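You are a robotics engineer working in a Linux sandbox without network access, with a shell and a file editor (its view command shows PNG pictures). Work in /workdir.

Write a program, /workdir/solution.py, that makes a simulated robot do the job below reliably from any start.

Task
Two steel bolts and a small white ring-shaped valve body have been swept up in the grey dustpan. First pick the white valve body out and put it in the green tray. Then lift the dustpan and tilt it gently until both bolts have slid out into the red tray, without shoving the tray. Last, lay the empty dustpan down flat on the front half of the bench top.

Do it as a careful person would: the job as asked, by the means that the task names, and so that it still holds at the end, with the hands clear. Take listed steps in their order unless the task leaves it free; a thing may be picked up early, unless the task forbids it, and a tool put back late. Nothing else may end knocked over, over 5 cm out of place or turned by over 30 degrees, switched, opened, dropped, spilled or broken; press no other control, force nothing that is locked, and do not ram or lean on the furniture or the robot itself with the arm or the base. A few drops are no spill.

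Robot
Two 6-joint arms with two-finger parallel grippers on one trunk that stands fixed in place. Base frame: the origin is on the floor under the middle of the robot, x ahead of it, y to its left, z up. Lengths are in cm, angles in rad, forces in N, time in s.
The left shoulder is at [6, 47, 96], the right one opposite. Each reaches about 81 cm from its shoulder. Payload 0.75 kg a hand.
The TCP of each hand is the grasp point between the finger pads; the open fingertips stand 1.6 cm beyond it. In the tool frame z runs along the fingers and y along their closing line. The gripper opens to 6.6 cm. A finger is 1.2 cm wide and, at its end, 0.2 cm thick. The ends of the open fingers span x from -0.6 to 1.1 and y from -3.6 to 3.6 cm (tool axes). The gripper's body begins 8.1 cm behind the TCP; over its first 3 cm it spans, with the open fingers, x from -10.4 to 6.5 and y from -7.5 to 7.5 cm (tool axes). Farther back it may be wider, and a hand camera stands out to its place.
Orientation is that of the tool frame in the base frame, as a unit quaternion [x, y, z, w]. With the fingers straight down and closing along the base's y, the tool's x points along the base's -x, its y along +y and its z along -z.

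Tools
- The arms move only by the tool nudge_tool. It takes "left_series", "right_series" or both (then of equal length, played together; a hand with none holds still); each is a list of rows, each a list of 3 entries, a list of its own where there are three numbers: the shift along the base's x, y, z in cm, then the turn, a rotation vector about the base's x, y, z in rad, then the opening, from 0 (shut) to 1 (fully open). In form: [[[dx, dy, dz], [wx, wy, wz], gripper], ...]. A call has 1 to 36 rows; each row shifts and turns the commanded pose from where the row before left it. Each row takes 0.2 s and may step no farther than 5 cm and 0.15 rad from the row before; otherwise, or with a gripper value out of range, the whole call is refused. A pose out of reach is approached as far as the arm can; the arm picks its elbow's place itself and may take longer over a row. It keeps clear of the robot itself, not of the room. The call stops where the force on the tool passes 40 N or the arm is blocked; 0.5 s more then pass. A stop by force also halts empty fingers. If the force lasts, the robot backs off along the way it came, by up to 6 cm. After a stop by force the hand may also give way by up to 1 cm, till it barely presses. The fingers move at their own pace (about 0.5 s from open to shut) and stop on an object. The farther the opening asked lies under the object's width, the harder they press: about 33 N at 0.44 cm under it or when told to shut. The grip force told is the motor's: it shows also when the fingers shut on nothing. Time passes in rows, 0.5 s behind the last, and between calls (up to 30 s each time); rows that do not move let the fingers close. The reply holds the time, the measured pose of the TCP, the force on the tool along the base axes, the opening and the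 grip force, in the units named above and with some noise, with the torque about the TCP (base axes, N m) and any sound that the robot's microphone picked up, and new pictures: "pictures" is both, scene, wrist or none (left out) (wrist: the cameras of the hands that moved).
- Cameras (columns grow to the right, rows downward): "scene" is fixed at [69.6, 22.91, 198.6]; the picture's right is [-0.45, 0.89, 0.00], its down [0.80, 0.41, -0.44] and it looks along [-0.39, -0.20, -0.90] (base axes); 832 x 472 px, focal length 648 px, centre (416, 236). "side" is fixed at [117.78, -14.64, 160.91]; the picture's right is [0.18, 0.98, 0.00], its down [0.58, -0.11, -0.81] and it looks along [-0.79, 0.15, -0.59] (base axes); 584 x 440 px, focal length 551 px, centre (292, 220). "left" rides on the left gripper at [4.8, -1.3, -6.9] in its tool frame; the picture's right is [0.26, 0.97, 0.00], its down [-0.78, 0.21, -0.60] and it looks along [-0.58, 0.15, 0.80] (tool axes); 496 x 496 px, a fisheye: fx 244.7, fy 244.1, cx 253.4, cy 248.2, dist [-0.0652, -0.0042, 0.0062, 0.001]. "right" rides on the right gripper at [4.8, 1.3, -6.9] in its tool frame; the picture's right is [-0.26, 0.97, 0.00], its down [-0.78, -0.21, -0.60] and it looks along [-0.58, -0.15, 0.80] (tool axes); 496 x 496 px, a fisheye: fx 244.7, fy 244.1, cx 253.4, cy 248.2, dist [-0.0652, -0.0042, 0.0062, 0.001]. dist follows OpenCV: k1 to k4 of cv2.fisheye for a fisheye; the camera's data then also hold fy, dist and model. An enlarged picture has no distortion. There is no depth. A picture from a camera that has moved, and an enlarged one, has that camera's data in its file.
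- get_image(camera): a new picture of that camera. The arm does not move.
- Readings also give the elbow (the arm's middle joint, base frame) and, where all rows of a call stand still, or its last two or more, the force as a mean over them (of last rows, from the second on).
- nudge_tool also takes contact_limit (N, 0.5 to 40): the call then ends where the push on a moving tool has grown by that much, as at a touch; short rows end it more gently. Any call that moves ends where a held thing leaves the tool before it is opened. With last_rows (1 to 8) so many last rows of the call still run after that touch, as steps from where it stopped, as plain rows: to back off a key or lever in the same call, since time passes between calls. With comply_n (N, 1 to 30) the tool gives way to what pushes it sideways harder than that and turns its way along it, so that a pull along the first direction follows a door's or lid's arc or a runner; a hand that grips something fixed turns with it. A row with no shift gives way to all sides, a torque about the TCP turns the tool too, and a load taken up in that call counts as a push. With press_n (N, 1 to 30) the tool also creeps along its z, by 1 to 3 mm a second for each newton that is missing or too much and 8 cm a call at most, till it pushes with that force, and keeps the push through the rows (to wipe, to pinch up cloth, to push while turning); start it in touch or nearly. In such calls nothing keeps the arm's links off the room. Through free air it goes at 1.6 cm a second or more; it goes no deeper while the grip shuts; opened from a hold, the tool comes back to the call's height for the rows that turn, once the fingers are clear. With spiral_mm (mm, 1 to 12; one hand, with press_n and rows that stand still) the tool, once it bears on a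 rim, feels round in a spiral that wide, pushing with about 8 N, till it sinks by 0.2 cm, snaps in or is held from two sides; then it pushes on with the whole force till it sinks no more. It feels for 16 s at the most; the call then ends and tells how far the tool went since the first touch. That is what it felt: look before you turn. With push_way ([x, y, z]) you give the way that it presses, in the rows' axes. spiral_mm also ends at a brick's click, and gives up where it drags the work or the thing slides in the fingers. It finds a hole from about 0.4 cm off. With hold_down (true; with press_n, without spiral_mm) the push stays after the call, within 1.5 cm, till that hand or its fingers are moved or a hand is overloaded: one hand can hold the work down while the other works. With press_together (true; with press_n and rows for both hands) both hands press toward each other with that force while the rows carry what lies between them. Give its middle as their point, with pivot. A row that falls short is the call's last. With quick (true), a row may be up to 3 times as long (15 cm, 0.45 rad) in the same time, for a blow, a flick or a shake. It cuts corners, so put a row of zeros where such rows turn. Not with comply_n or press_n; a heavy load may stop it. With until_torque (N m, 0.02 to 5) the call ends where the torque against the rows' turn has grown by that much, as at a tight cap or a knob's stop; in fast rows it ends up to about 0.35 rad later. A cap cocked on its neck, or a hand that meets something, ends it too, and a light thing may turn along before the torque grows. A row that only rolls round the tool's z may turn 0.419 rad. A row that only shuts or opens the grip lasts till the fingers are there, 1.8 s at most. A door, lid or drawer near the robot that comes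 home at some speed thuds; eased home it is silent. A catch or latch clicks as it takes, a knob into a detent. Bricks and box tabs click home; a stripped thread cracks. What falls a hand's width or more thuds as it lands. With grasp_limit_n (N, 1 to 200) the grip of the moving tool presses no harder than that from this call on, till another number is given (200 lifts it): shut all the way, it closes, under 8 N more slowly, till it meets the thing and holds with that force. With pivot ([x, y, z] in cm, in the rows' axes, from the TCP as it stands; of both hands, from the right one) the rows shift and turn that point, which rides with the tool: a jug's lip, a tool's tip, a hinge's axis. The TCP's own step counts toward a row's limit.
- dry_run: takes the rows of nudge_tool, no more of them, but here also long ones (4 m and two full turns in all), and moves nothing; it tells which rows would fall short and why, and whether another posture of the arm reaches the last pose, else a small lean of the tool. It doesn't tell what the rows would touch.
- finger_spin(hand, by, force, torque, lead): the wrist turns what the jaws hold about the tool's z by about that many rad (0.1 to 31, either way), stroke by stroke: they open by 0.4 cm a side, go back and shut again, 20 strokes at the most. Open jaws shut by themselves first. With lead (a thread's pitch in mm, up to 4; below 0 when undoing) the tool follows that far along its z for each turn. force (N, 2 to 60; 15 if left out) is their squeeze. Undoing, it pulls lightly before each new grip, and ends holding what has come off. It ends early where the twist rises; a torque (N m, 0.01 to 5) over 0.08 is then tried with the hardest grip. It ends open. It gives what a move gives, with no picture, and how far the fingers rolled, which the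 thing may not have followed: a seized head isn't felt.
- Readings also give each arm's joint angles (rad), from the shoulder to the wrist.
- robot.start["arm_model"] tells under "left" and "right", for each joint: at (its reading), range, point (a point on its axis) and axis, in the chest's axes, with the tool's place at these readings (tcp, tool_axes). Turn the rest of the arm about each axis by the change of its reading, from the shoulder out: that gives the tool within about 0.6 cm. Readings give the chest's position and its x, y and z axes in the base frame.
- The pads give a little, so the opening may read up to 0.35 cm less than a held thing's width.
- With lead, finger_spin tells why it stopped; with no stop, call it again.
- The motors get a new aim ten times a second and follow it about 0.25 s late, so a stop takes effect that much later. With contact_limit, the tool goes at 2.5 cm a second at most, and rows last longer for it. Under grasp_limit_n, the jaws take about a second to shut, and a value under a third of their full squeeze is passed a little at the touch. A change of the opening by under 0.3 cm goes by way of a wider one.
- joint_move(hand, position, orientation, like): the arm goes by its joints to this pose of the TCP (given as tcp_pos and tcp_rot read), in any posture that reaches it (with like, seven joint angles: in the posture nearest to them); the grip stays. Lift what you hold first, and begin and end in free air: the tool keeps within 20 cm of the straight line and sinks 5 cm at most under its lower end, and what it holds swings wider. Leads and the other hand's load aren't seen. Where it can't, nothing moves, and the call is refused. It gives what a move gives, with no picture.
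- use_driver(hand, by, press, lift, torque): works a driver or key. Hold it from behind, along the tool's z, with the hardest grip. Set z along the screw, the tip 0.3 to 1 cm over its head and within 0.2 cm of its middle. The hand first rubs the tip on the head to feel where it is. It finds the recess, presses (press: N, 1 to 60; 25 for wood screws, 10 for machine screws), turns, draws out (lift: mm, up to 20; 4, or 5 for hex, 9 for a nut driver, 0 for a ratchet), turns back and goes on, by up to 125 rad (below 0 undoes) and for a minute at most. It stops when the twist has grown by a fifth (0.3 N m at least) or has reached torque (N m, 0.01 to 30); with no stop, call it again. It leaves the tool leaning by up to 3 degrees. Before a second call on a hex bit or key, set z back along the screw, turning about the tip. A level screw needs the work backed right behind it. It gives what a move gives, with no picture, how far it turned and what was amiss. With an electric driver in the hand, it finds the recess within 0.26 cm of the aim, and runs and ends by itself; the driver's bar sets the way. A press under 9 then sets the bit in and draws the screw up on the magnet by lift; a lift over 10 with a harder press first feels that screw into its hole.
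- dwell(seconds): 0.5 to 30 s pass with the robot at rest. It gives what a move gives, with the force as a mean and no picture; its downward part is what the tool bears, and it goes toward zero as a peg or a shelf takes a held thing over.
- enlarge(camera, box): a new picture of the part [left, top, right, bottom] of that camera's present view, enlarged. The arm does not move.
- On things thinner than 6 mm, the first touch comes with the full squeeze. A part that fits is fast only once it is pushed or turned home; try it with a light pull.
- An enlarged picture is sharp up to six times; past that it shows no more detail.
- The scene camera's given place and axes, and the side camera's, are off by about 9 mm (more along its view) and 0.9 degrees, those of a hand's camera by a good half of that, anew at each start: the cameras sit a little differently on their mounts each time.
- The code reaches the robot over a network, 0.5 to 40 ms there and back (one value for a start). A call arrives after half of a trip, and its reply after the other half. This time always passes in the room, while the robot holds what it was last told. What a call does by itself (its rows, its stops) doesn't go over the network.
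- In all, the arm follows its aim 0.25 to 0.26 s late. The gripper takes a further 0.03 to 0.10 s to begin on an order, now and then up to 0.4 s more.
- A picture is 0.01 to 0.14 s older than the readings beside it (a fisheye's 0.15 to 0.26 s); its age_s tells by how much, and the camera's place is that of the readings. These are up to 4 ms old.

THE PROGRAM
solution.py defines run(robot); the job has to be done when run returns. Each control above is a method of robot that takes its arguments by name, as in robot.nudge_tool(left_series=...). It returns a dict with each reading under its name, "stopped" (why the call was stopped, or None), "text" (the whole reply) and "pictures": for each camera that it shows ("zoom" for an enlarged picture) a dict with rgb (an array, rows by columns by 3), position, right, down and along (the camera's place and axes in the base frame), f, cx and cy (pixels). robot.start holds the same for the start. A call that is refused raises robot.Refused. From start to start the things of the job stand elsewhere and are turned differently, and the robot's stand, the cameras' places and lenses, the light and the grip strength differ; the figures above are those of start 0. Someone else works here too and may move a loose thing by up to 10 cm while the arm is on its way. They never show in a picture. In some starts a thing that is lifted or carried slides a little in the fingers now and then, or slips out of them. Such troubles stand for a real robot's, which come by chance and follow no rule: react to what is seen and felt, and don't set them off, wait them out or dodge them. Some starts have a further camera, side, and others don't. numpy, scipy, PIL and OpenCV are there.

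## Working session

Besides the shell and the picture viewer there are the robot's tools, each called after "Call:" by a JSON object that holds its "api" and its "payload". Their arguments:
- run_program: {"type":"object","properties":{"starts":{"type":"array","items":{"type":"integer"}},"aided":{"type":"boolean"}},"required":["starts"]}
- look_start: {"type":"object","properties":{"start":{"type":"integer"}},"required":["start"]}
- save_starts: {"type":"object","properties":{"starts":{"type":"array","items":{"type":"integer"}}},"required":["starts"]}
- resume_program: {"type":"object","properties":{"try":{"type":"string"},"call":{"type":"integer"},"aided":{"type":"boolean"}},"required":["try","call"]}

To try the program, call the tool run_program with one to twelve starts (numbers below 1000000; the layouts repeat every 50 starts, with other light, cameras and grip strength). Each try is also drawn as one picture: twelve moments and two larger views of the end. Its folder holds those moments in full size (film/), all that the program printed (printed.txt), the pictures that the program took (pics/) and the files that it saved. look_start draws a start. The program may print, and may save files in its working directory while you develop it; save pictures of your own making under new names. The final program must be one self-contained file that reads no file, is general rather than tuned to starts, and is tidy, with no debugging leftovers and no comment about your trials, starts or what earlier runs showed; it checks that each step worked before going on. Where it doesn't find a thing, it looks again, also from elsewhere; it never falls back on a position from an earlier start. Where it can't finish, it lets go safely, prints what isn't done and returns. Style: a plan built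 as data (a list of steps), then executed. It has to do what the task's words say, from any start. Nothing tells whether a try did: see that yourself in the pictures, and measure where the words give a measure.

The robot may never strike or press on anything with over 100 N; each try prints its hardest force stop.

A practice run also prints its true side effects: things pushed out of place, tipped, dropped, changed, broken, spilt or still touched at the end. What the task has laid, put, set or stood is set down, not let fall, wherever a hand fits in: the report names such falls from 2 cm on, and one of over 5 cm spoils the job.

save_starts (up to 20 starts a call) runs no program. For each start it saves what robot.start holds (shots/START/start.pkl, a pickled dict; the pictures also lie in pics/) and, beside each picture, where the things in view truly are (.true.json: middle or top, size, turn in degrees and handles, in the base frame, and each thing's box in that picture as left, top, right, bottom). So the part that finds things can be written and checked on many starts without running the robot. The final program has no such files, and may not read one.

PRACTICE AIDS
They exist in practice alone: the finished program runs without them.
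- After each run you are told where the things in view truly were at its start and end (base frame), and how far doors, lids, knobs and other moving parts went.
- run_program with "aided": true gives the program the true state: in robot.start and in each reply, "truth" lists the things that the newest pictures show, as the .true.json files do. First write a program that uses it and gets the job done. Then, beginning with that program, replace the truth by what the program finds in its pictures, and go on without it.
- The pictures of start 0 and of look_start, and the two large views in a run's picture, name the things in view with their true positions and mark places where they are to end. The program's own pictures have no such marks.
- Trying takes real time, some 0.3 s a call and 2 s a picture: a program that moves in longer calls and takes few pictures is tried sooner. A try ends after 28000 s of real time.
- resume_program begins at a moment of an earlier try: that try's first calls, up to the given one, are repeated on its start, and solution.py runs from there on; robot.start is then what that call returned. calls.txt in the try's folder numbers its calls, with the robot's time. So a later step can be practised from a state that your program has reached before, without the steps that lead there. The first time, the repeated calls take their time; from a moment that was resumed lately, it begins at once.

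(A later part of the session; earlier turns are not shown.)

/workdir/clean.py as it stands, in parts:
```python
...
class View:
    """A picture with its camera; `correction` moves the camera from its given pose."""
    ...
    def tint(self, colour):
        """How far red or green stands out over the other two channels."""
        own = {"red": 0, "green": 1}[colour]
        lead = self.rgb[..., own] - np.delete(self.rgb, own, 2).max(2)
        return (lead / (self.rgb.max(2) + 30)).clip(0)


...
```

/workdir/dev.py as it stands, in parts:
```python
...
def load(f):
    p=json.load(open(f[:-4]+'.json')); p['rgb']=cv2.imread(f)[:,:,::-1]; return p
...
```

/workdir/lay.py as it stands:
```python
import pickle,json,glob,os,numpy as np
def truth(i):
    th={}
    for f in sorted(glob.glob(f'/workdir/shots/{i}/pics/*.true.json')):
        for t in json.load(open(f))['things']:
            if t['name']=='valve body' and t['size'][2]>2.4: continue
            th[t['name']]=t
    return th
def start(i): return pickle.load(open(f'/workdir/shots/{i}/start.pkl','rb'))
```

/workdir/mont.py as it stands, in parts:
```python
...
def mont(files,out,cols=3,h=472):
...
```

```bash
cd /workdir && cat src/e_arm.py src/f_plans.py
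```

```text
# ---------------------------------------------------------------- the arms

UPPER_ARM, UPPER_ARM_BEND, FOREARM, HAND = 30.59, 0.196, 30.0, 20.0
JOINT_RANGES = np.array([(-2.2, 2.2), (-1.81, 1.22), (0.04, 2.9), (-3.05, 1.3), (0, 2.2), (-3.05, 3.05)])
FULL_OPENING = 6.6
TRAVEL_Z = BENCH_Z + 23
CARRY_HEIGHT = 6.3  # of a carried thing's underside over the bench: just clear of all rims


def pointing(bearing, lean):
    """Tool rotation with level jaws and the fingers leaning from straight down toward a bearing."""
    return turn(bearing * Z) @ turn((np.pi - lean) * Y)


def hand_clearance(tool, opening, points):
    """Least distance from the fingers, camera and body of a hand to these points."""
    half = opening / 2
    low, high = np.array([((-0.6, half, 0), (1.1, half + 0.7, 1.6)), ((-1.3, half, -3), (1.6, half + 2, 0)),
                          ((-1.8, half, -8), (2.0, half + 4, -3)), ((3.3, 0, -8.1), (6.2, 3, -6.7)),
                          ((-10.4, 0, -14), (6.5, 7.5, -8.1))]).transpose(1, 0, 2)
    local = within(tool, points)[:, None]
    local[..., 1] = abs(local[..., 1])
    return np.linalg.norm(local - local.clip(low, high), axis=-1).min()


def unseen(view, tool, opening):
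    """Mask of a hand camera's pixels that lie on the fingers or outside its round field."""
    fingers = both_sides([np.linspace(FINGER[:4], FINGER[4:], 8).reshape(-1, 3) + opening / 2 * Y])
    outside = np.linalg.norm(np.indices(view.size).T - view.centre, axis=-1) > view.focal[0]
    return np.any([outside, *(view.covered(place(tool, finger)) for finger in fingers)], axis=0)


class Arm:
    """An arm whose readings are corrected by what its camera sees."""

    def __init__(self, robot, hand):
        self.robot, self.hand = robot, hand
        self.side = 1 if hand == "left" else -1
        self.shoulder = np.array(robot.start["chest position"]) + (6, 47 * self.side, 0)
        self.parking = pose(self.shoulder + (17, 13 * self.side, 21), pointing(0.65 * self.side, 0))
        self.offset, self.twist = np.zeros(3), np.eye(3)
        self.slack = np.ones(2)  # the way that shoulder and elbow last turned, from 0 to 1
        self.opening, self.taken_at = FULL_OPENING, None
        self.note(robot.start)
        self.mount = self.find_mount(robot.start["pictures"][hand])

    def note(self, reply):
        rotation = Rotation.from_quat(reply[f"{self.hand}_tcp_rot"]).as_matrix()
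        self.reading = pose(reply[f"{self.hand}_tcp_pos"], rotation)
        self.width = reply[f"{self.hand}_grip_width"]
        expect(not reply.get("stopped"), f"the {self.hand} arm {reply.get('stopped')}")

    def corrected(self, reading):
        return pose(reading[:3, 3] + self.offset, self.twist @ reading[:3, :3])

    @property
    def pose(self):
        return self.corrected(self.reading)

    @property
    def holding(self):
        return self.opening == 0 and self.width > 1.2

    def posture(self, tool):
        """Joint angles for a tool pose, and the distance from shoulder to wrist."""
        wrist = place(tool, -HAND * Z) - self.shoulder
        reach = np.linalg.norm(wrist)
        bearing, slope = np.arctan2(wrist[1], wrist[0]), np.arccos(wrist[2] / reach)
        upper, lower = (np.arccos(np.clip((a * a + reach * reach - b * b) / (2 * a * reach), -1, 1))
                        for a, b in ((UPPER_ARM, FOREARM), (FOREARM, UPPER_ARM)))
        rest = (turn(bearing * Z) @ turn((slope + lower) * Y)).T @ tool[:3, :3]
        return np.array([bearing, slope - upper - UPPER_ARM_BEND, upper + lower + UPPER_ARM_BEND,
                         np.arctan2(rest[1, 2], rest[0, 2]), tilt(rest), np.arctan2(rest[2, 1], -rest[2, 0])]), reach

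    def strain(self, tool):
        """0 for a pose well within reach, 1 at the arm's limits and more beyond."""
        angles, reach = self.posture(tool)
        room = np.r_[(UPPER_ARM + FOREARM - 1.5 - reach) / 5, ((angles[:, None] - JOINT_RANGES) * (3, -3)).ravel()]
        return ((1 - room).clip(0) ** 2).sum()

    def row(self, shift=ORIGIN, rotation=ORIGIN):
        return [shift.tolist(), rotation.tolist(), self.opening / FULL_OPENING]

    def row_between(self, first, last):
        """The row from one pose to the next. Where shoulder or elbow reverses, it leads by their friction."""
        (angles, reach), (after, _) = self.posture(first), self.posture(last)
        slack = (self.slack + ((after - angles)[1:3] / 0.005).clip(-0.5, 0.5)).clip(0, 1)
        lead, self.slack = (slack - self.slack) * (0.00075 * reach, 0.011), slack
        axis = turn(angles[0] * Z) @ Y
        elbow = self.shoulder + UPPER_ARM * turn((angles[1] + UPPER_ARM_BEND) * axis) @ Z
        return self.row(last[:3, 3] - first[:3, 3] + np.cross(axis, lead @ (last[:3, 3] - [self.shoulder, elbow])),
                        turn_vector(last[:3, :3] @ first[:3, :3].T) + lead.sum() * axis)

    def play(self, rows):
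        for first in range(0, len(rows), 36):
            self.note(self.robot.nudge_tool(**{f"{self.hand}_series": rows[first:first + 36]}))

    def move(self, goal, speed=10.0, turn_speed=0.35, pivot=ORIGIN):
        """Ease to the goal, with the tool's point `pivot` on a straight line."""
        start = self.pose
        distance, angle = apart(start, goal)
        times = np.linspace(0, 1, 4 + int(max(distance / speed, angle / turn_speed) / 0.2))
        path = [between(start, goal, share, pivot) for share in times ** 2 * (3 - 2 * times)]
        self.play([*map(self.row_between, path, path[1:]), self.row()])

    def settle(self, goal, tolerance=0.35, pivot=ORIGIN, **speeds):
        """Move to the goal and make up for what the soft joints fall short, but never push on."""
        shortfall = 0
        for _ in range(4):
            self.move(goal, pivot=pivot, **speeds)
            distance, angle = apart(self.pose @ pose(pivot), goal @ pose(pivot))
            if distance < tolerance and angle < max(0.02, tolerance / 30):
                return
            shortfall = shortfall + goal[:3, 3] - self.pose[:3, 3]
            expect(np.linalg.norm(shortfall) < 3.5, f"the {self.hand} hand does not get to its place")

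    def swing(self, goal):
        """Go through free air by the joints, in the posture that the plans reckon with."""
        angles = self.posture(goal)[0]
        like = np.insert(angles * (-self.side, 1, 1, -self.side, 1, -self.side), 2, 0)
        self.slack = (angles > self.posture(self.reading)[0])[1:3].astype(float)
        self.offset, self.twist = np.zeros(3), np.eye(3)
        self.note(self.robot.joint_move(hand=self.hand, position=goal[:3, 3].tolist(), like=like.tolist(),
                                        orientation=Rotation.from_matrix(goal[:3, :3]).as_quat().tolist()))

    def overhead(self, tool):
        """The pose at travelling height, drawn toward the shoulder as far as the reach asks."""
        tool = at_height(tool, TRAVEL_Z)
        wrist = place(tool, -HAND * Z) - self.shoulder
        excess = np.hypot(*wrist[:2]) - np.sqrt((UPPER_ARM + FOREARM - 3) ** 2 - wrist[2] ** 2)
        return shifted(tool, -max(0, excess) * unit(wrist * (1, 1, 0)))

    def rise(self):
        if self.pose[2, 3] < TRAVEL_Z - 12:
            self.move(at_height(self.pose, TRAVEL_Z - 10))
        if self.pose[2, 3] < TRAVEL_Z - 3:
            self.move(self.overhead(self.pose))

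    def hover(self, tool):
        self.rise()
        self.swing(self.overhead(tool))

    def park(self):
        if apart(self.reading, self.parking)[0] > 4:
            self.rise()
            self.swing(self.parking)

    def grip(self, opening):
        if opening != self.opening:
            self.opening, self.taken_at = opening, self.reading
            self.play([self.row()] * 3)

    def put_back(self):
        """Bring a held thing back to where it was taken."""
        if self.holding:
            home = self.corrected(self.taken_at)
            height = max(self.pose[2, 3], home[2, 3] + min(apart(self.pose, home)[0], CARRY_HEIGHT))
            for stop in (at_height(self.pose, height), at_height(home, height), home):
                self.settle(stop, tolerance=0.7, speed=4, turn_speed=0.15)

    def find_mount(self, picture):
        """Tell from the open fingertips how the camera sits on the hand."""
        view = View(picture, np.linalg.inv(self.reading))
        fingers, share = Edges(view, FINGERS).fit(pose(), leeway(0.5, 0.5, 0.3, 0.3), view.eye, tries=3000)
        return np.linalg.inv(fingers) if share > 0.75 else None

    def look(self):
        picture = self.robot.get_image(camera=self.hand)["pictures"][self.hand]
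        if self.mount is None:
            self.mount = self.find_mount(picture)
        expect(self.mount is not None, f"the {self.hand} camera does not show the fingertips")
        view = View(picture, self.pose @ self.mount @ np.linalg.inv(self.reading))
        view.hidden = unseen(view, self.pose, self.width)
        return view

    def align(self, shape, known, spread):
        """Correct the readings by where the hand's camera shows a thing whose pose is known, if it does."""
        view = self.look()
        seen, share = Edges(view, shape).fit(known, spread, within(known, view.eye), tries=12000)
        if share > 0.5:
            true = known @ np.linalg.inv(seen) @ self.pose
            self.offset, self.twist = true[:3, 3] - self.reading[:3, 3], true[:3, :3] @ self.reading[:3, :3].T
        return share > 0.5


# ---------------------------------------------------------------- choosing grasps and poses

PINCH = np.array([0.35, 0, 1.15])  # where the valve body's middle is held, in the tool frame
PINCH_OPENING, HANDLE_OPENING = 4.8, 5.2
CARRY_PITCH, STEEPEST_PITCH = -3 * DEG, 36 * DEG
# The stages of the pour: the pan's pitch, and how fast (rad/s) it is reached.
TILTS = [(CARRY_PITCH, 0.12), (7 * DEG, 0.08), (15 * DEG, 0.06), (21 * DEG, 0.02), (27 * DEG, 0.02),
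         (STEEPEST_PITCH, 0.03)]
# The hand's way to the handle, as shifts from the grip in the pan's frame.
HANDLE_APPROACH = np.array([(-8, -8, 1), (-3, -4, 0.2), (0, 0, 0)])
BOLT_ROW = np.array([0.9, 5.9])  # half size of the two bolts as they leave the lip


def rim_points(frame, corners):
    """Points along the upper rim of an upright box."""
    top = corners[[1, 3, 7, 5]]
    return place(frame, np.linspace(top, np.roll(top, 1, 0), 30).reshape(-1, 3))


def choose_pinch(arm, valve, obstacles):
    """The tool pose that holds the valve body with least strain and clear of the obstacles."""
    def cost(choice):
        tool = anchored(pointing(*choice), PINCH, valve)
        crowding = max(0, 1.3 - hand_clearance(tool, PINCH_OPENING, obstacles))
        return 2 * arm.strain(tool) + 3 * crowding ** 2 + choice[1] ** 2 + 0.03 * arm.posture(tool)[0][5] ** 2

    choices = itertools.product(np.arange(-180, 180, 10) * DEG, np.arange(0, 46, 5) * DEG)
    return anchored(pointing(*min(choices, key=cost)), PINCH, valve)


def choose_release(arm, tray):
    """The tool pose that stands the held valve body in the middle of the green tray."""
    spot = place(tray, (TRAY_FLOOR + VALVE_HEIGHT / 2) * Z)
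    rim = rim_points(tray, tray_box("green"))
    tools = [anchored(turn(yaw * Z) @ arm.pose[:3, :3], PINCH, spot) for yaw in np.arange(-90, 91, 10) * DEG]
    return min(tools, key=lambda tool: 3 * arm.strain(tool) + 0.2 * apart(tool, arm.pose)[1]
               - min(2, hand_clearance(tool, PINCH_OPENING, rim)))


def handle_grip(skew):
    """Tool pose in the pan's frame: one finger along the top of the handle, one along its underside."""
    rotation = turn(2 * DEG * Y) @ turn(skew * Z) @ turn(-90 * DEG * X) @ pointing(0, 90 * DEG)
    return anchored(rotation, (0.25, 0.3, -0.5), HANDLE_GRIP - 0.5 * X)


def pouring(tray, yaw, pitch, aside=0):
    """Pose of the pan with its lip just over the red tray; the bolts lie `aside` of its middle."""
    lip = tray[:3, 3] - turn(yaw * Z) @ (2.5, aside, 0)
    lip[2] = BENCH_Z + CARRY_HEIGHT + PAN_LENGTH * max(0, -np.sin(pitch))
    return anchored(turn(yaw * Z) @ turn(pitch * Y), LIP, lip)


def choose_pouring_yaw(arm, pan, grip, trays):
    """Cost and heading of the best pour: within reach, the row of bolts well inside the rim."""
    inside = np.array(TRAY_SIZES["red"][:2]) / 2 - 0.6
    green_rim = rim_points(trays["green"], tray_box("green"))

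    def cost(yaw):
        tools = [pouring(trays["red"], yaw, pitch) @ grip for pitch in np.linspace(CARRY_PITCH, STEEPEST_PITCH, 3)]
        tools += [between(pan @ grip, tools[0], share) for share in (0.4, 0.6, 0.8)]
        room = (inside - abs(turn((yaw - heading(trays["red"])) * Z)[:2, :2]) @ BOLT_ROW).min()
        return 4 * max(map(arm.strain, tools)) - room + 0.5 * yaw ** 2 - min(2, hand_clearance(tools[0], 2, green_rim))

    return min((cost(yaw), yaw) for yaw in np.arange(-90, 1, 3) * DEG)


def choose_handle_grip(arm, pan, trays):
    """The straightest grip, which is the firmest, with which the arm can both lift and pour."""
    def cost(skew):
        grip = handle_grip(skew)
        return 4 * arm.strain(pan @ grip) + choose_pouring_yaw(arm, pan, grip, trays)[0] + 5 * skew ** 2

    return handle_grip(min(np.arange(12, 31, 6) * DEG, key=cost))


def choose_resting_place(former, obstacles):
    """A flat pose of the pan near its former one that keeps clear of the obstacles."""
    local = within(former, obstacles)[:, :2]

    def cost(shift):
        gaps = local - local.clip(PAN_BOX[0, :2] + shift[:2], PAN_BOX[-1, :2] + shift[:2])
        return 0.5 * abs(shift[0]) + 0.1 * abs(shift[1]) - min(2, np.linalg.norm(gaps, axis=1).min())

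    return former @ pose(min(box((-1, -0.5, 0), np.arange(-12, 12.1, 0.25), [0]), key=cost))
```

```bash
cd /workdir && cat src/g_job.py; cat devwrap.py
```

```text
# ---------------------------------------------------------------- the job

class Job:
    """What is known about the things, and the actions of the plan."""

    def __init__(self, robot):
        self.camera = SceneCamera(robot)
        self.left, self.right = Arm(robot, "left"), Arm(robot, "right")
        self.trays = {"red": None, "green": None}
        self.pan = self.pan_home = None
        self.grip = None  # the right tool's pose in the pan's frame
        self.contents = self.clutter = None

    # Looking.

    def search(self, what, finder, view, spot):
        """What the finder finds in the view, or else in a second one, or else from a hand above the spot."""
        found = finder(view)
        if found is None:
            found = finder(self.camera.zoom(spot, 30))
        if found is None:
            arm = self.left if spot[1] > 0 else self.right
            arm.grip(FULL_OPENING)
            arm.hover(pose(spot, pointing(arm.posture(pose(spot))[0][0], 0)))
            found = finder(arm.look())
            arm.park()
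        expect(found is not None, f"no camera shows {what}")
        return found

    def survey(self):
        """With both arms out of the way, find the resting pan, what is in it, and the trays."""
        self.left.park()
        self.right.park()
        wide = self.camera.wide()
        self.pan = self.search("the dustpan", find_pan, wide, BENCH_FRONT)
        close = self.view_of_pan()
        self.pan, share = Edges(close, PAN).fit(self.pan, leeway(1.5, 1.5, 3, 2), LIP / 2, tries=4000)
        expect(share > 0.55, "the dustpan does not show clearly")
        if self.pan_home is None:  # the pan lies on the bench, which tells the camera's true height
            lift = pose((BENCH_Z - place(self.pan, LIP / 2)[2]) * Z)
            self.camera.correction = lift @ self.camera.correction
            self.pan_home = laid_flat(self.pan, BENCH_Z)
            return self.survey()
        if lies_flat(self.pan):
            self.pan = laid_flat(self.pan, BENCH_Z)
        self.contents, self.clutter = things_in_pan(close, self.pan), clutter_beyond(wide, self.pan)
        for (colour, last), side in zip(self.trays.items(), (-1, 1)):
            spot = place(self.pan, (12, 33 * side, 0)) if last is None else last[:3, 3]
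            self.trays[colour] = self.search(f"the {colour} tray", partial(find_tray, colour, last), wide, spot)

    def view_of_pan(self):
        return self.camera.zoom(place(self.pan, np.vstack([PAN_BOX, HANDLE])), 2)

    def check_pan_unmoved(self):
        pan, share = Edges(self.view_of_pan(), PAN).fit(self.pan, leeway(0.3, 0.3, 0.5, 0.5))
        expect(share > 0.35 and pan_travel(self.pan, pan) < 1.5, "the dustpan has moved")

    def follow_tray(self, view, colour):
        tray = find_tray(colour, self.trays[colour], view)
        if tray is None:
            tray = find_tray(colour, self.trays[colour], self.camera.wide())
        expect(tray is not None, f"the {colour} tray is out of sight")
        self.trays[colour] = tray

    def check_in_tray(self, what, colour, least_area):
        def finder(view):
            tray = find_tray(colour, self.trays[colour], view)
            return None if tray is None or things_in_tray(view, colour, tray) < least_area else tray

        spot = self.trays[colour][:3, 3]
        self.search(f"{what} in the {colour} tray", finder, self.camera.zoom(spot, 18), spot)

    def rims(self):
        return np.vstack([rim_points(tray, tray_box(colour)) for colour, tray in self.trays.items()])

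    # The valve body, with the left hand.

    def pick_valve(self):
        arm, middle = self.left, place(self.pan, LIP / 2)
        valve = self.search("the valve body", partial(find_valve, middle, 12), self.view_of_pan(), middle)
        others = place(self.pan, self.contents)
        others = others[np.linalg.norm(others - valve[:3, 3], axis=1) > 2.2]
        walls = place(self.pan, PAN.samples[PAN.samples[:, 0, 2] > 1, 0][::5])
        pinch = choose_pinch(arm, valve[:3, 3], np.vstack([others, walls, self.rims()]))
        arm.grip(FULL_OPENING)
        arm.hover(pinch @ pose(-13 * Z))
        arm.settle(pinch @ pose(-13 * Z), tolerance=1)
        expect(arm.align(PAN, self.pan, READING_ERROR), "the dustpan is not where it was")
        arm.grip(PINCH_OPENING)
        for stand_off, spread in ((5, leeway(0.6, 0.3)), (2, leeway(0.3, 0.2))):
            arm.settle(shifted(pinch, stand_off * Z), speed=5)
            expect(arm.align(VALVE, valve, spread), "the valve body is not where it was")
        arm.settle(pinch, tolerance=0.25, speed=3)
        arm.grip(0)
        self.check_valve_held()
        arm.settle(shifted(arm.pose, CARRY_HEIGHT * Z), tolerance=0.7, speed=4)

    def check_valve_held(self):
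        expect(1.9 < self.left.width < 3.3, "the valve body is not between the fingers")

    def set_valve_down(self):
        arm = self.left
        for _ in range(5):
            self.follow_tray(self.camera.zoom(self.trays["green"][:3, 3], 25), "green")
            release = choose_release(arm, self.trays["green"])
            above = shifted(release, CARRY_HEIGHT * Z)
            arm.settle(above, tolerance=0.7, speed=7)
            self.check_valve_held()
            aligned = arm.align(TRAYS["green"], self.trays["green"], leeway(1.2, 0.7, 1.5, 1.5))
            if aligned and apart(arm.pose @ pose(PINCH), above @ pose(PINCH))[0] < 2:
                return arm.settle(release, speed=3)
        raise Setback("the hand does not get over the green tray")

    def release_valve(self):
        self.left.grip(PINCH_OPENING)
        self.left.park()

    def check_valve_in_tray(self):
        self.check_in_tray("the valve body", "green", 3)

    # The dustpan, with the right hand.

    def lift_pan(self):
        arm = self.right
        if arm.holding:
            return
        self.survey()
        if lies_flat(self.pan):
            self.pan_home = self.pan
        self.grip = choose_handle_grip(arm, self.pan, self.trays)
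        first, *others = (self.pan @ shifted(self.grip, shift) for shift in HANDLE_APPROACH)
        arm.grip(FULL_OPENING)
        arm.hover(first)
        self.check_pan_unmoved()
        arm.settle(first, tolerance=1)
        expect(arm.align(PAN, self.pan, READING_ERROR), "the dustpan is not where it was")
        arm.grip(HANDLE_OPENING)
        for stop in others:
            arm.settle(stop, speed=4)
            self.check_pan_unmoved()
            expect(arm.align(PAN, self.pan, leeway(0.6, 0.5, 1.2, 1.2)), "the handle is not where it was")
        arm.settle(self.pan @ self.grip)
        arm.grip(0)
        self.check_pan_held()
        self.grip = np.linalg.inv(self.pan) @ arm.pose
        self.pan = self.pan @ pose(-1.5 * X)  # frees the lip from what stands before it
        arm.move(self.pan @ self.grip, speed=2)
        raised = laid_flat(self.pan, BENCH_Z + CARRY_HEIGHT) @ pose(rotation=turn(CARRY_PITCH * Y))
        self.carry(lambda: raised, speed=3)

    def check_pan_held(self):
        expect(1.9 < self.right.width < 3.0, "the dustpan's handle is not squarely between the fingers")

    def follow_pan(self):
        """See how the carried pan sits in the hand, what lies in it and where the red tray is."""
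        expect(self.right.holding, "the dustpan has slipped out")
        guess = self.right.pose @ np.linalg.inv(self.grip)
        view = self.camera.zoom(np.vstack([place(guess, PAN_BOX), place(self.trays["red"], tray_box("red"))]), 4)
        edges = Edges(view, PAN)
        pan, share = edges.fit(guess, leeway(1, 1, 2.5, 3), HANDLE_GRIP, tries=4000)
        if share < 0.7:
            pan, share = edges.fit(guess, leeway(1.5, 1.5, 8, 12), HANDLE_GRIP, tries=30000)
        expect(share > 0.45, "the dustpan has swung round in the fingers")
        self.pan, self.grip = pan, np.linalg.inv(pan) @ self.right.pose
        self.contents = things_in_pan(view, pan)
        self.follow_tray(view, "red")

    def carry(self, goal, speed=4.0, turn_speed=0.12, tolerance=1.0):
        """Bring the pan to the pose that goal() gives, leg by leg, with a look after each."""
        for _ in range(8):
            way = pan_travel(self.pan, goal())
            if way < tolerance:
                return
            stop = between(self.pan @ self.grip, goal() @ self.grip, 1 / np.ceil(way / 22))
            self.right.settle(stop, 0.6, within(self.grip, LIP), speed=speed, turn_speed=turn_speed)
            self.follow_pan()
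        expect(pan_travel(self.pan, goal()) < tolerance + 1, "the dustpan does not follow the hand")

    def pour_bolts(self):
        _, yaw = choose_pouring_yaw(self.right, self.pan, self.grip, self.trays)
        aside = 0
        for pitch, turn_speed in TILTS:
            self.check_pan_held()
            if len(self.contents):
                aside = (self.contents[:, 1].min() + self.contents[:, 1].max()) / 2
            elif pitch == STEEPEST_PITCH:
                break
            self.carry(lambda: pouring(self.trays["red"], yaw, pitch, aside), turn_speed=turn_speed)
        self.right.move(shifted(self.right.pose, 2 * Z), speed=3)
        self.carry(lambda: shifted(pouring(self.trays["red"], yaw, 0, aside), 3 * Z), tolerance=3)

    def check_pan_empty(self):
        expect(len(self.contents) == 0, "something is still in the dustpan")

    def lay_pan_down(self):
        arm = self.right
        if not arm.holding:
            return
        rest = choose_resting_place(self.pan_home, np.vstack([self.clutter, self.rims()]))
        self.carry(lambda: shifted(rest, (CARRY_HEIGHT + 1) * Z), tolerance=1.5)
        self.carry(lambda: shifted(rest, 1.5 * Z), speed=3, tolerance=0.8)
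        for _ in range(3):
            arm.move(shifted(rest @ self.grip, -0.2 * Z), speed=1.5)
            self.follow_pan()
            if place(self.pan, PAN_BOX)[:, 2].min() < BENCH_Z + 0.2:
                return arm.grip(HANDLE_OPENING)
        raise Setback("the dustpan does not come down onto the bench")

    def release_pan(self):
        """Draw the open fingers off the handle along the way they came."""
        arm = self.right
        arm.grip(HANDLE_OPENING)
        if arm.pose[2, 3] < TRAVEL_Z - 6:
            start = arm.pose
            for shift in HANDLE_APPROACH[1::-1]:
                arm.settle(shifted(start, turn(heading(self.pan) * Z) @ shift), tolerance=0.7, speed=4)
        arm.park()

    def check_pan_flat(self):
        expect(lies_flat(self.pan), "the dustpan does not lie flat")

    def check_bolts_in_tray(self):
        self.check_in_tray("both bolts", "red", 6)

    def put_things_back(self):
        self.left.put_back()
        self.right.put_back()


# ---------------------------------------------------------------- the plan

Step = namedtuple("Step", "goal actions attempts")

PLAN = [
    Step("put the valve body in the green tray",
         [Job.survey, Job.pick_valve, Job.check_valve_held, Job.set_valve_down, Job.release_valve,
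          Job.check_valve_in_tray], attempts=5),
    Step("pour both bolts into the red tray",
         [Job.lift_pan, Job.pour_bolts, Job.check_pan_empty], attempts=4),
    Step("lay the dustpan flat on the bench",
         [Job.lift_pan, Job.lay_pan_down, Job.release_pan, Job.survey, Job.check_pan_flat], attempts=3),
    Step("confirm that the parts lie in their trays",
         [Job.check_pan_empty, Job.check_valve_in_tray, Job.check_bolts_in_tray], attempts=1),
]

# After a setback each of these is tried, so that both hands end empty and clear.
LETTING_GO = [Job.lay_pan_down, Job.put_things_back, Job.release_valve, Job.release_pan]


def run(robot):
    job = Job(robot)

    def attempt(goal, actions):
        try:
            for action in actions:
                action(job)
        except (Setback, robot.Refused) as trouble:
            print(f"Could not {goal}: {trouble}")
            return False
        return True

    for number, step in enumerate(PLAN):
        for _ in range(step.attempts):
            if attempt(step.goal, step.actions):
                break
            for action in LETTING_GO:
                attempt("let go", [action])
        else:
            print("Not done:", "; ".join(left.goal for left in PLAN[number:]))
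            return


# ==== dev
import pickle as _pk, time as _tm
np.set_printoptions(precision=2,suppress=True,linewidth=220)
_LOG=[]; _TR={}
def _ps(T): return '%s%s'%(T[:3,3],Rotation.from_matrix(T[:3,:3]).as_euler('ZYX',degrees=True).round(1))
class _R:
    def __init__(s,r): s._r=r; s.start=r.start; s.Refused=r.Refused; s.n=0
    def __getattr__(s,name):
        def call(**kw):
            r=getattr(s._r,name)(**kw); s.n+=1
            _LOG.append((s.n,name,kw,{k:v for k,v in r.items() if k!='pictures'}))
            h=kw.get('hand') or ('left' if 'left_series' in kw else 'right' if 'right_series' in kw else None)
            if h:
                d=np.sum([x[0] for x in kw[h+'_series']],0) if name=='nudge_tool' else ''
                print('  #%d t%.0f'%(s.n,r['t']),name[:5],h[0],d,'->',np.array(r[h+'_tcp_pos']),'F',np.round(r[h+'_contact_force']),'w',r[h+'_grip_width'],r['stopped'] or '',*[(k,v) for k,v in r.items() if 'sound' in k or 'heard' in k or 'reach' in k])
            else:
                print('  #%d'%s.n,name,kw['camera'],' | '.join('%s %s y%d t%d z%s'%(t['name'][:5],t['centre'],t['yaw'],t['tilt'],t['foot_top_z'][0]) for t in r.get('truth',[]) if t['name'] in('dustpan','bolt','valve body','scrap tray','passed tray') and _new(t)))
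            return r
        return call
def _new(t):
    k=(t['name'],tuple(t['centre']),t['yaw']); n=k not in _TR; _TR[k]=1; return n
_fit=Edges.fit
GREEN,RED=TRAYS['green'],TRAYS['red']
def _fit2(s,guess,spread,*a,**k):
    T,sh=_fit(s,guess,spread,*a,**k); nm=[n for n,v in globals().items() if v is s.shape and (not v.colour or s.view.fisheye is not None)]
    if nm: print('     fit',nm[0],_ps(T),'d',T[:3,3]-guess[:3,3],(turn_vector(T[:3,:3]@guess[:3,:3].T)/DEG).round(1),'share %.2f'%sh); _LOG.append((0,'fit',nm[0],s.view.frame.copy(),guess,T,sh))
    return T,sh
Edges.fit=_fit2
def _wrap(name,fmt):
    f=globals()[name]
    def g(*a,**k):
        r=f(*a,**k); print('    ',name,fmt(r,*a)); return r
    globals()[name]=g
_wrap('find_tray',lambda r,*a:(a[0],None if r is None else _ps(r)))
_wrap('things_in_tray',lambda r,*a:r)
_wrap('things_in_pan',lambda r,*a:(round(len(r)*.04,1),r.min(0)[:2],r.max(0)[:2]) if len(r) else 0)
_wrap('choose_pinch',lambda r,arm,v,o,*a:(r[:3,2],r[:3,1],round(arm.posture(r)[1],1),round(hand_clearance(r,PINCH_OPENING,o),2)))
_mv=Arm.move
def _mv2(s,goal,*a,**k):
    _mv(s,goal,*a,**k); print('       miss',s.pose[:3,3]-goal[:3,3])
Arm.move=_mv2
_wrap('choose_handle_grip',lambda r,*a:round(np.arcsin(r[1,2])/DEG))
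_wrap('choose_resting_place',lambda r,f,*a:within(f,r[:3,3]))
def _act(f):
    def act(job): print('==',f.__name__); f(job)
    return act
PLAN=[s._replace(actions=[_act(f) for f in s.actions]) for s in PLAN]; LETTING_GO=[_act(f) for f in LETTING_GO]
_run=run
def run(robot):
    t0=_tm.process_time()
    try: _run(_R(robot))
    except Exception:
        import traceback; print(traceback.format_exc())
    finally:
        _pk.dump(_LOG,open('log.pkl','wb')); print('cpu %.0f'%(_tm.process_time()-t0)); print('\n'*3000)
```

```bash
cd /workdir && cat dev.py; cat pr.sh; cat rp.py; cat ed.py; cat mont.py; grep -n -B3 -A1 "None" runs/015_start18/printed.txt | cut -c1-200 | head -60; ls runs/015_start18/pics | head -40
```

```text
import glob,pickle,time,json,sys,os
for f in sorted(glob.glob('/workdir/src/[a-f]_*.py')): exec(compile(open(f).read(),f,'exec'))
from lay import truth,start
from mont import mont
np.set_printoptions(precision=2,suppress=True,linewidth=200)
def load(f):
    p=json.load(open(f[:-4]+'.json')); p['rgb']=cv2.imread(f)[:,:,::-1]; return p
def true_pan(i):
    t=truth(i)['dustpan']; return pose(np.array(t['centre'])+[-4.52,0,-3.2])
def draw(view,items,k=2,crop=True,m=25):
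    im=cv2.resize(view.rgb[:,:,::-1].astype(np.uint8),None,fx=k,fy=k,interpolation=cv2.INTER_CUBIC); allp=[]
    for (shape,T),c in zip(items,[(0,0,255),(255,0,0),(0,255,255),(255,0,255),(0,255,0)]*3):
        s=shape.seen_from(within(T,view.eye)); px=(view.pixels(place(T,s[0]))+.5)*k-.5; allp.append(px)
        for u in px: cv2.circle(im,(int(round(u[0])),int(round(u[1]))),1,c,-1)
    if crop and allp:
        a=np.vstack(allp); lo=(a.min(0)-m).clip(0).astype(int); hi=(a.max(0)+m).astype(int); im=im[lo[1]:hi[1],lo[0]:hi[0]]
    return im
def ps(T): return '%s %s'%(T[:3,3],Rotation.from_matrix(T[:3,:3]).as_euler('ZYX',degrees=True).round(1))
def rd(r,h): return pose(r[h+'_tcp_pos'],Rotation.from_quat(r[h+'_tcp_rot']).as_matrix())
R=${1:-$(ls -d /workdir/runs/* | tail -1)}; grep -v "^$" $R/printed.txt | sed 's/ T \[[^]]*\]//; s/  \[\]$//' | cut -c1-${2:-175}
from dev import *
def replay(run,want=lambda e,call,r:True):
    L=pickle.load(open(run+'/log.pkl','rb')); fs=sorted(f for f in glob.glob(run+'/pics/*.png') if not os.path.basename(f).startswith('000')); k=-1; call=None
    for e in L:
        if e[1]!='fit':
            call=e; k+=e[1] in('get_image','enlarge'); continue
        if call and want(e,call,call[3]):
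            v=View(load(fs[k])); v.frame[:]=e[3]; yield v,e,call
if __name__=='__main__':
    ims=[draw(v,[(globals()[e[2]],e[5])],2,False) for v,e,c in replay(sys.argv[1],lambda e,c,r:c[2]['camera']!='scene')]
    mont(ims,'pics/b.png',4,560)
def sub(f,a,b):
    import glob
    f=glob.glob('/workdir/src/%s_*.py'%f)[0] if len(f)==1 else f
    s=open(f).read(); assert s.count(a)==1,(f,a,s.count(a)); open(f,'w').write(s.replace(a,b))
import sys,cv2,numpy as np
def mont(files,out,cols=3,h=472):
    ims=[]
    for f in files:
        im=cv2.imread(f) if isinstance(f,str) else f
        s=h/im.shape[0]; im=cv2.resize(im,None,fx=s,fy=s,interpolation=cv2.INTER_AREA if s<1 else cv2.INTER_CUBIC)[:h]
        if isinstance(f,str): cv2.putText(im,'/'.join(f.split('/')[-3::2])[:-4],(5,16),0,.5,(0,0,255),1)
        ims.append(im)
    rows=[np.hstack(ims[i:i+cols]) for i in range(0,len(ims),cols)]
    W=max(r.shape[1] for r in rows)
    cv2.imwrite(out,np.vstack([np.pad(r,((0,0),(0,W-r.shape[1]),(0,0))) for r in rows]))
if __name__=='__main__':
    mont(sys.argv[4:],sys.argv[1],int(sys.argv[2]),int(sys.argv[3]))
12-  #6 enlarge scene 
13-     fit PAN [38.34 -6.69 88.07][-0.6  0.4 -0.4] d [ 0.   -0.16  0.07] [-0.3  0.4  0.2] share 0.92
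14-     things_in_pan (11.4, array([ 7.2, -5.7]), array([9.8, 9.7]))
15:     find_tray ('red', None)
16-  #7 enlarge scene 
17:     find_tray ('red', None)
18-  #8 t16 joint r  -> [ 49.79 -40.05 110.46] F [-18.  -3.  -9.] w 6.59 
--
20-     fit RED [ 43.34 -40.46  87.47][24.8 -1.8  0.4] d [ 0.16  0.13 -0.53] [ 1.1 -1.5 -0.1] share 0.98
21-     find_tray ('red', '[ 43.34 -40.46  87.47][24.8 -1.8  0.4]')
22-  #10 t18 joint r  -> [ 23.57 -60.24 116.61] F [ 8. -5.  7.] w 6.59 
23:     find_tray ('green', None)
24-  #11 enlarge scene 
25:     find_tray ('green', None)
26-  #12 t20 joint l  -> [ 47.43  27.86 110.4 ] F [-22.  11. -14.] w 6.59 
--
84-  #40 enlarge scene 
85-     fit PAN [38.35 -6.69 88.05][-0.6  0.4 -0.3] d [ 0.   -0.15  0.05] [-0.3  0.4  0.2] share 0.93
86-     things_in_pan (7.1, array([ 8.2, -5.7]), array([9. , 6.1]))
87:     find_tray ('red', None)
88-  #41 enlarge scene 
89:     find_tray ('red', None)
90-  #42 t75 joint r  -> [ 43.08 -40.67 110.57] F [-13.  -2.  -6.] w 6.59 
--
126-  #61 enlarge scene dustp [42.2, -6.2, 97.8] y0 t3 z93.6 | bolt [46.0, -3.2, 96.0] y-90 t3 z95.0 | bolt [46.0, -9.2, 96.0] y-90 t3 z95.1
127-     fit PAN [36.71 -6.81 94.66][-0.5 -2.3 -0.6] d [ 0.03 -0.13  0.35] [-0.4  0.5  0.1] share 0.85
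128-     things_in_pan (7.6, array([ 8. , -5.7]), array([9. , 6.3]))
129:     find_tray ('red', None)
130-  #62 get_image scene dustp [42.2, -6.1, 97.8] y0 t3 z93.7 | bolt [46.0, -9.2, 96.1] y-90 t3 z95.1
131:     find_tray ('red', None)
132-Could not pour both bolts into the red tray: the red tray is out of sight
--
137-  #64 enlarge scene dustp [43.8, -8.3, 98.3] y0 t1 z94.8 | bolt [47.6, -5.3, 96.4] y-90 t1 z95.5 | bolt [47.6, -11.3, 96.4] y-90 t1 z95.4
138-     fit PAN [38.24 -8.97 95.37][-0.3  0.1  0.1] d [ 0.05 -0.03 -0.01] [-0.3  0.1  0. ] share 0.84
139-     things_in_pan (7.4, array([ 8. , -5.7]), array([8.8, 6.1]))
140:     find_tray ('red', None)
141-  #65 get_image scene 
142:     find_tray ('red', None)
143-Could not let go: the red tray is out of sight
--
166-  #76 enlarge scene 
167-     fit PAN [38.38 -6.44 88.15][-1.7 -4.7 -0.4] d [-0.6  -0.16  0.15] [-0.5 -4.7 -0.6] share 0.93
168-     things_in_pan (7.3, array([ 8. , -5.7]), array([8.8, 6.1]))
169:     find_tray ('red', None)
170-  #77 enlarge scene 
171:     find_tray ('red', None)
172-  #78 t143 nudge r [0. 0. 0.] -> [ 23.28 -60.23 116.41] F [ 5. -2.  2.] w 6.57 
--
209-  #98 enlarge scene dustp [42.2, -6.0, 97.6] y-1 t4 z93.3 | bolt [46.2, -3.1, 95.9] y-91 t4 z95.0 | bolt [46.0, -9.1, 95.9] y-91 t4 z95.0
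210-     fit PAN [36.84 -6.51 94.41][-1.9 -3.2 -0.2] d [ 0.15 -0.21  0.23] [ 0.  -0.3 -0.3] share 0.83
211-     things_in_pan (7.6, array([ 8. , -5.7]), array([8.8, 6.3]))
212:     find_tray ('red', None)
213-  #99 get_image scene bolt [46.1, -9.1, 95.9] y-91 t4 z95.0
214:     find_tray ('red', None)
215-Could not pour both bolts into the red tray: the red tray is out of sight
--
220-  #101 enlarge scene dustp [44.0, -9.1, 98.6] y0 t1 z95.1 | bolt [47.8, -6.1, 96.7] y-90 t1 z95.8 | bolt [47.7, -12.1, 96.6] y-90 t1 z95.7
221-     fit PAN [38.36 -9.68 95.67][-0.8 -0.1  0.2] d [ 0.03 -0.06  0.04] [ 0.   0.  -0.2] share 0.84
222-     things_in_pan (7.4, array([ 8. , -5.7]), array([8.8, 6.1]))
223:     find_tray ('red', None)
000_left.json
000_left.png
000_right.json
000_right.png
000_scene.json
000_scene.png
000_side.json
000_side.png
003_scene.json
003_scene.png
004_zoom.json
004_zoom.png
005_scene.json
005_scene.png
006_zoom.json
006_zoom.png
007_zoom.json
007_zoom.png
010_right.json
010_right.png
012_zoom.json
012_zoom.png
014_left.json
014_left.png
017_zoom.json
017_zoom.png
021_left.json
021_left.png
025_left.json
025_left.png
027_left.json
027_left.png
034_zoom.json
034_zoom.png
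038_left.json
038_left.png
047_zoom.json
047_zoom.png
048_scene.json
048_scene.png
```

```bash
cd /workdir && cat > t4.py <<'E'
from dev import *
v=View(load('runs/015_start18/pics/005_scene.png'))
ims=[v.rgb[:,:,::-1].astype(np.uint8)]
for c in('red','green'):
    t=v.tint(c); im=np.dstack([(t*400).clip(0,255).astype(np.uint8)]*3); im[t>0.15,2]=255; ims.append(im)
mont(ims,'pics/b.png',2,472)
E
python3 t4.py
```

```text
(no output)
```

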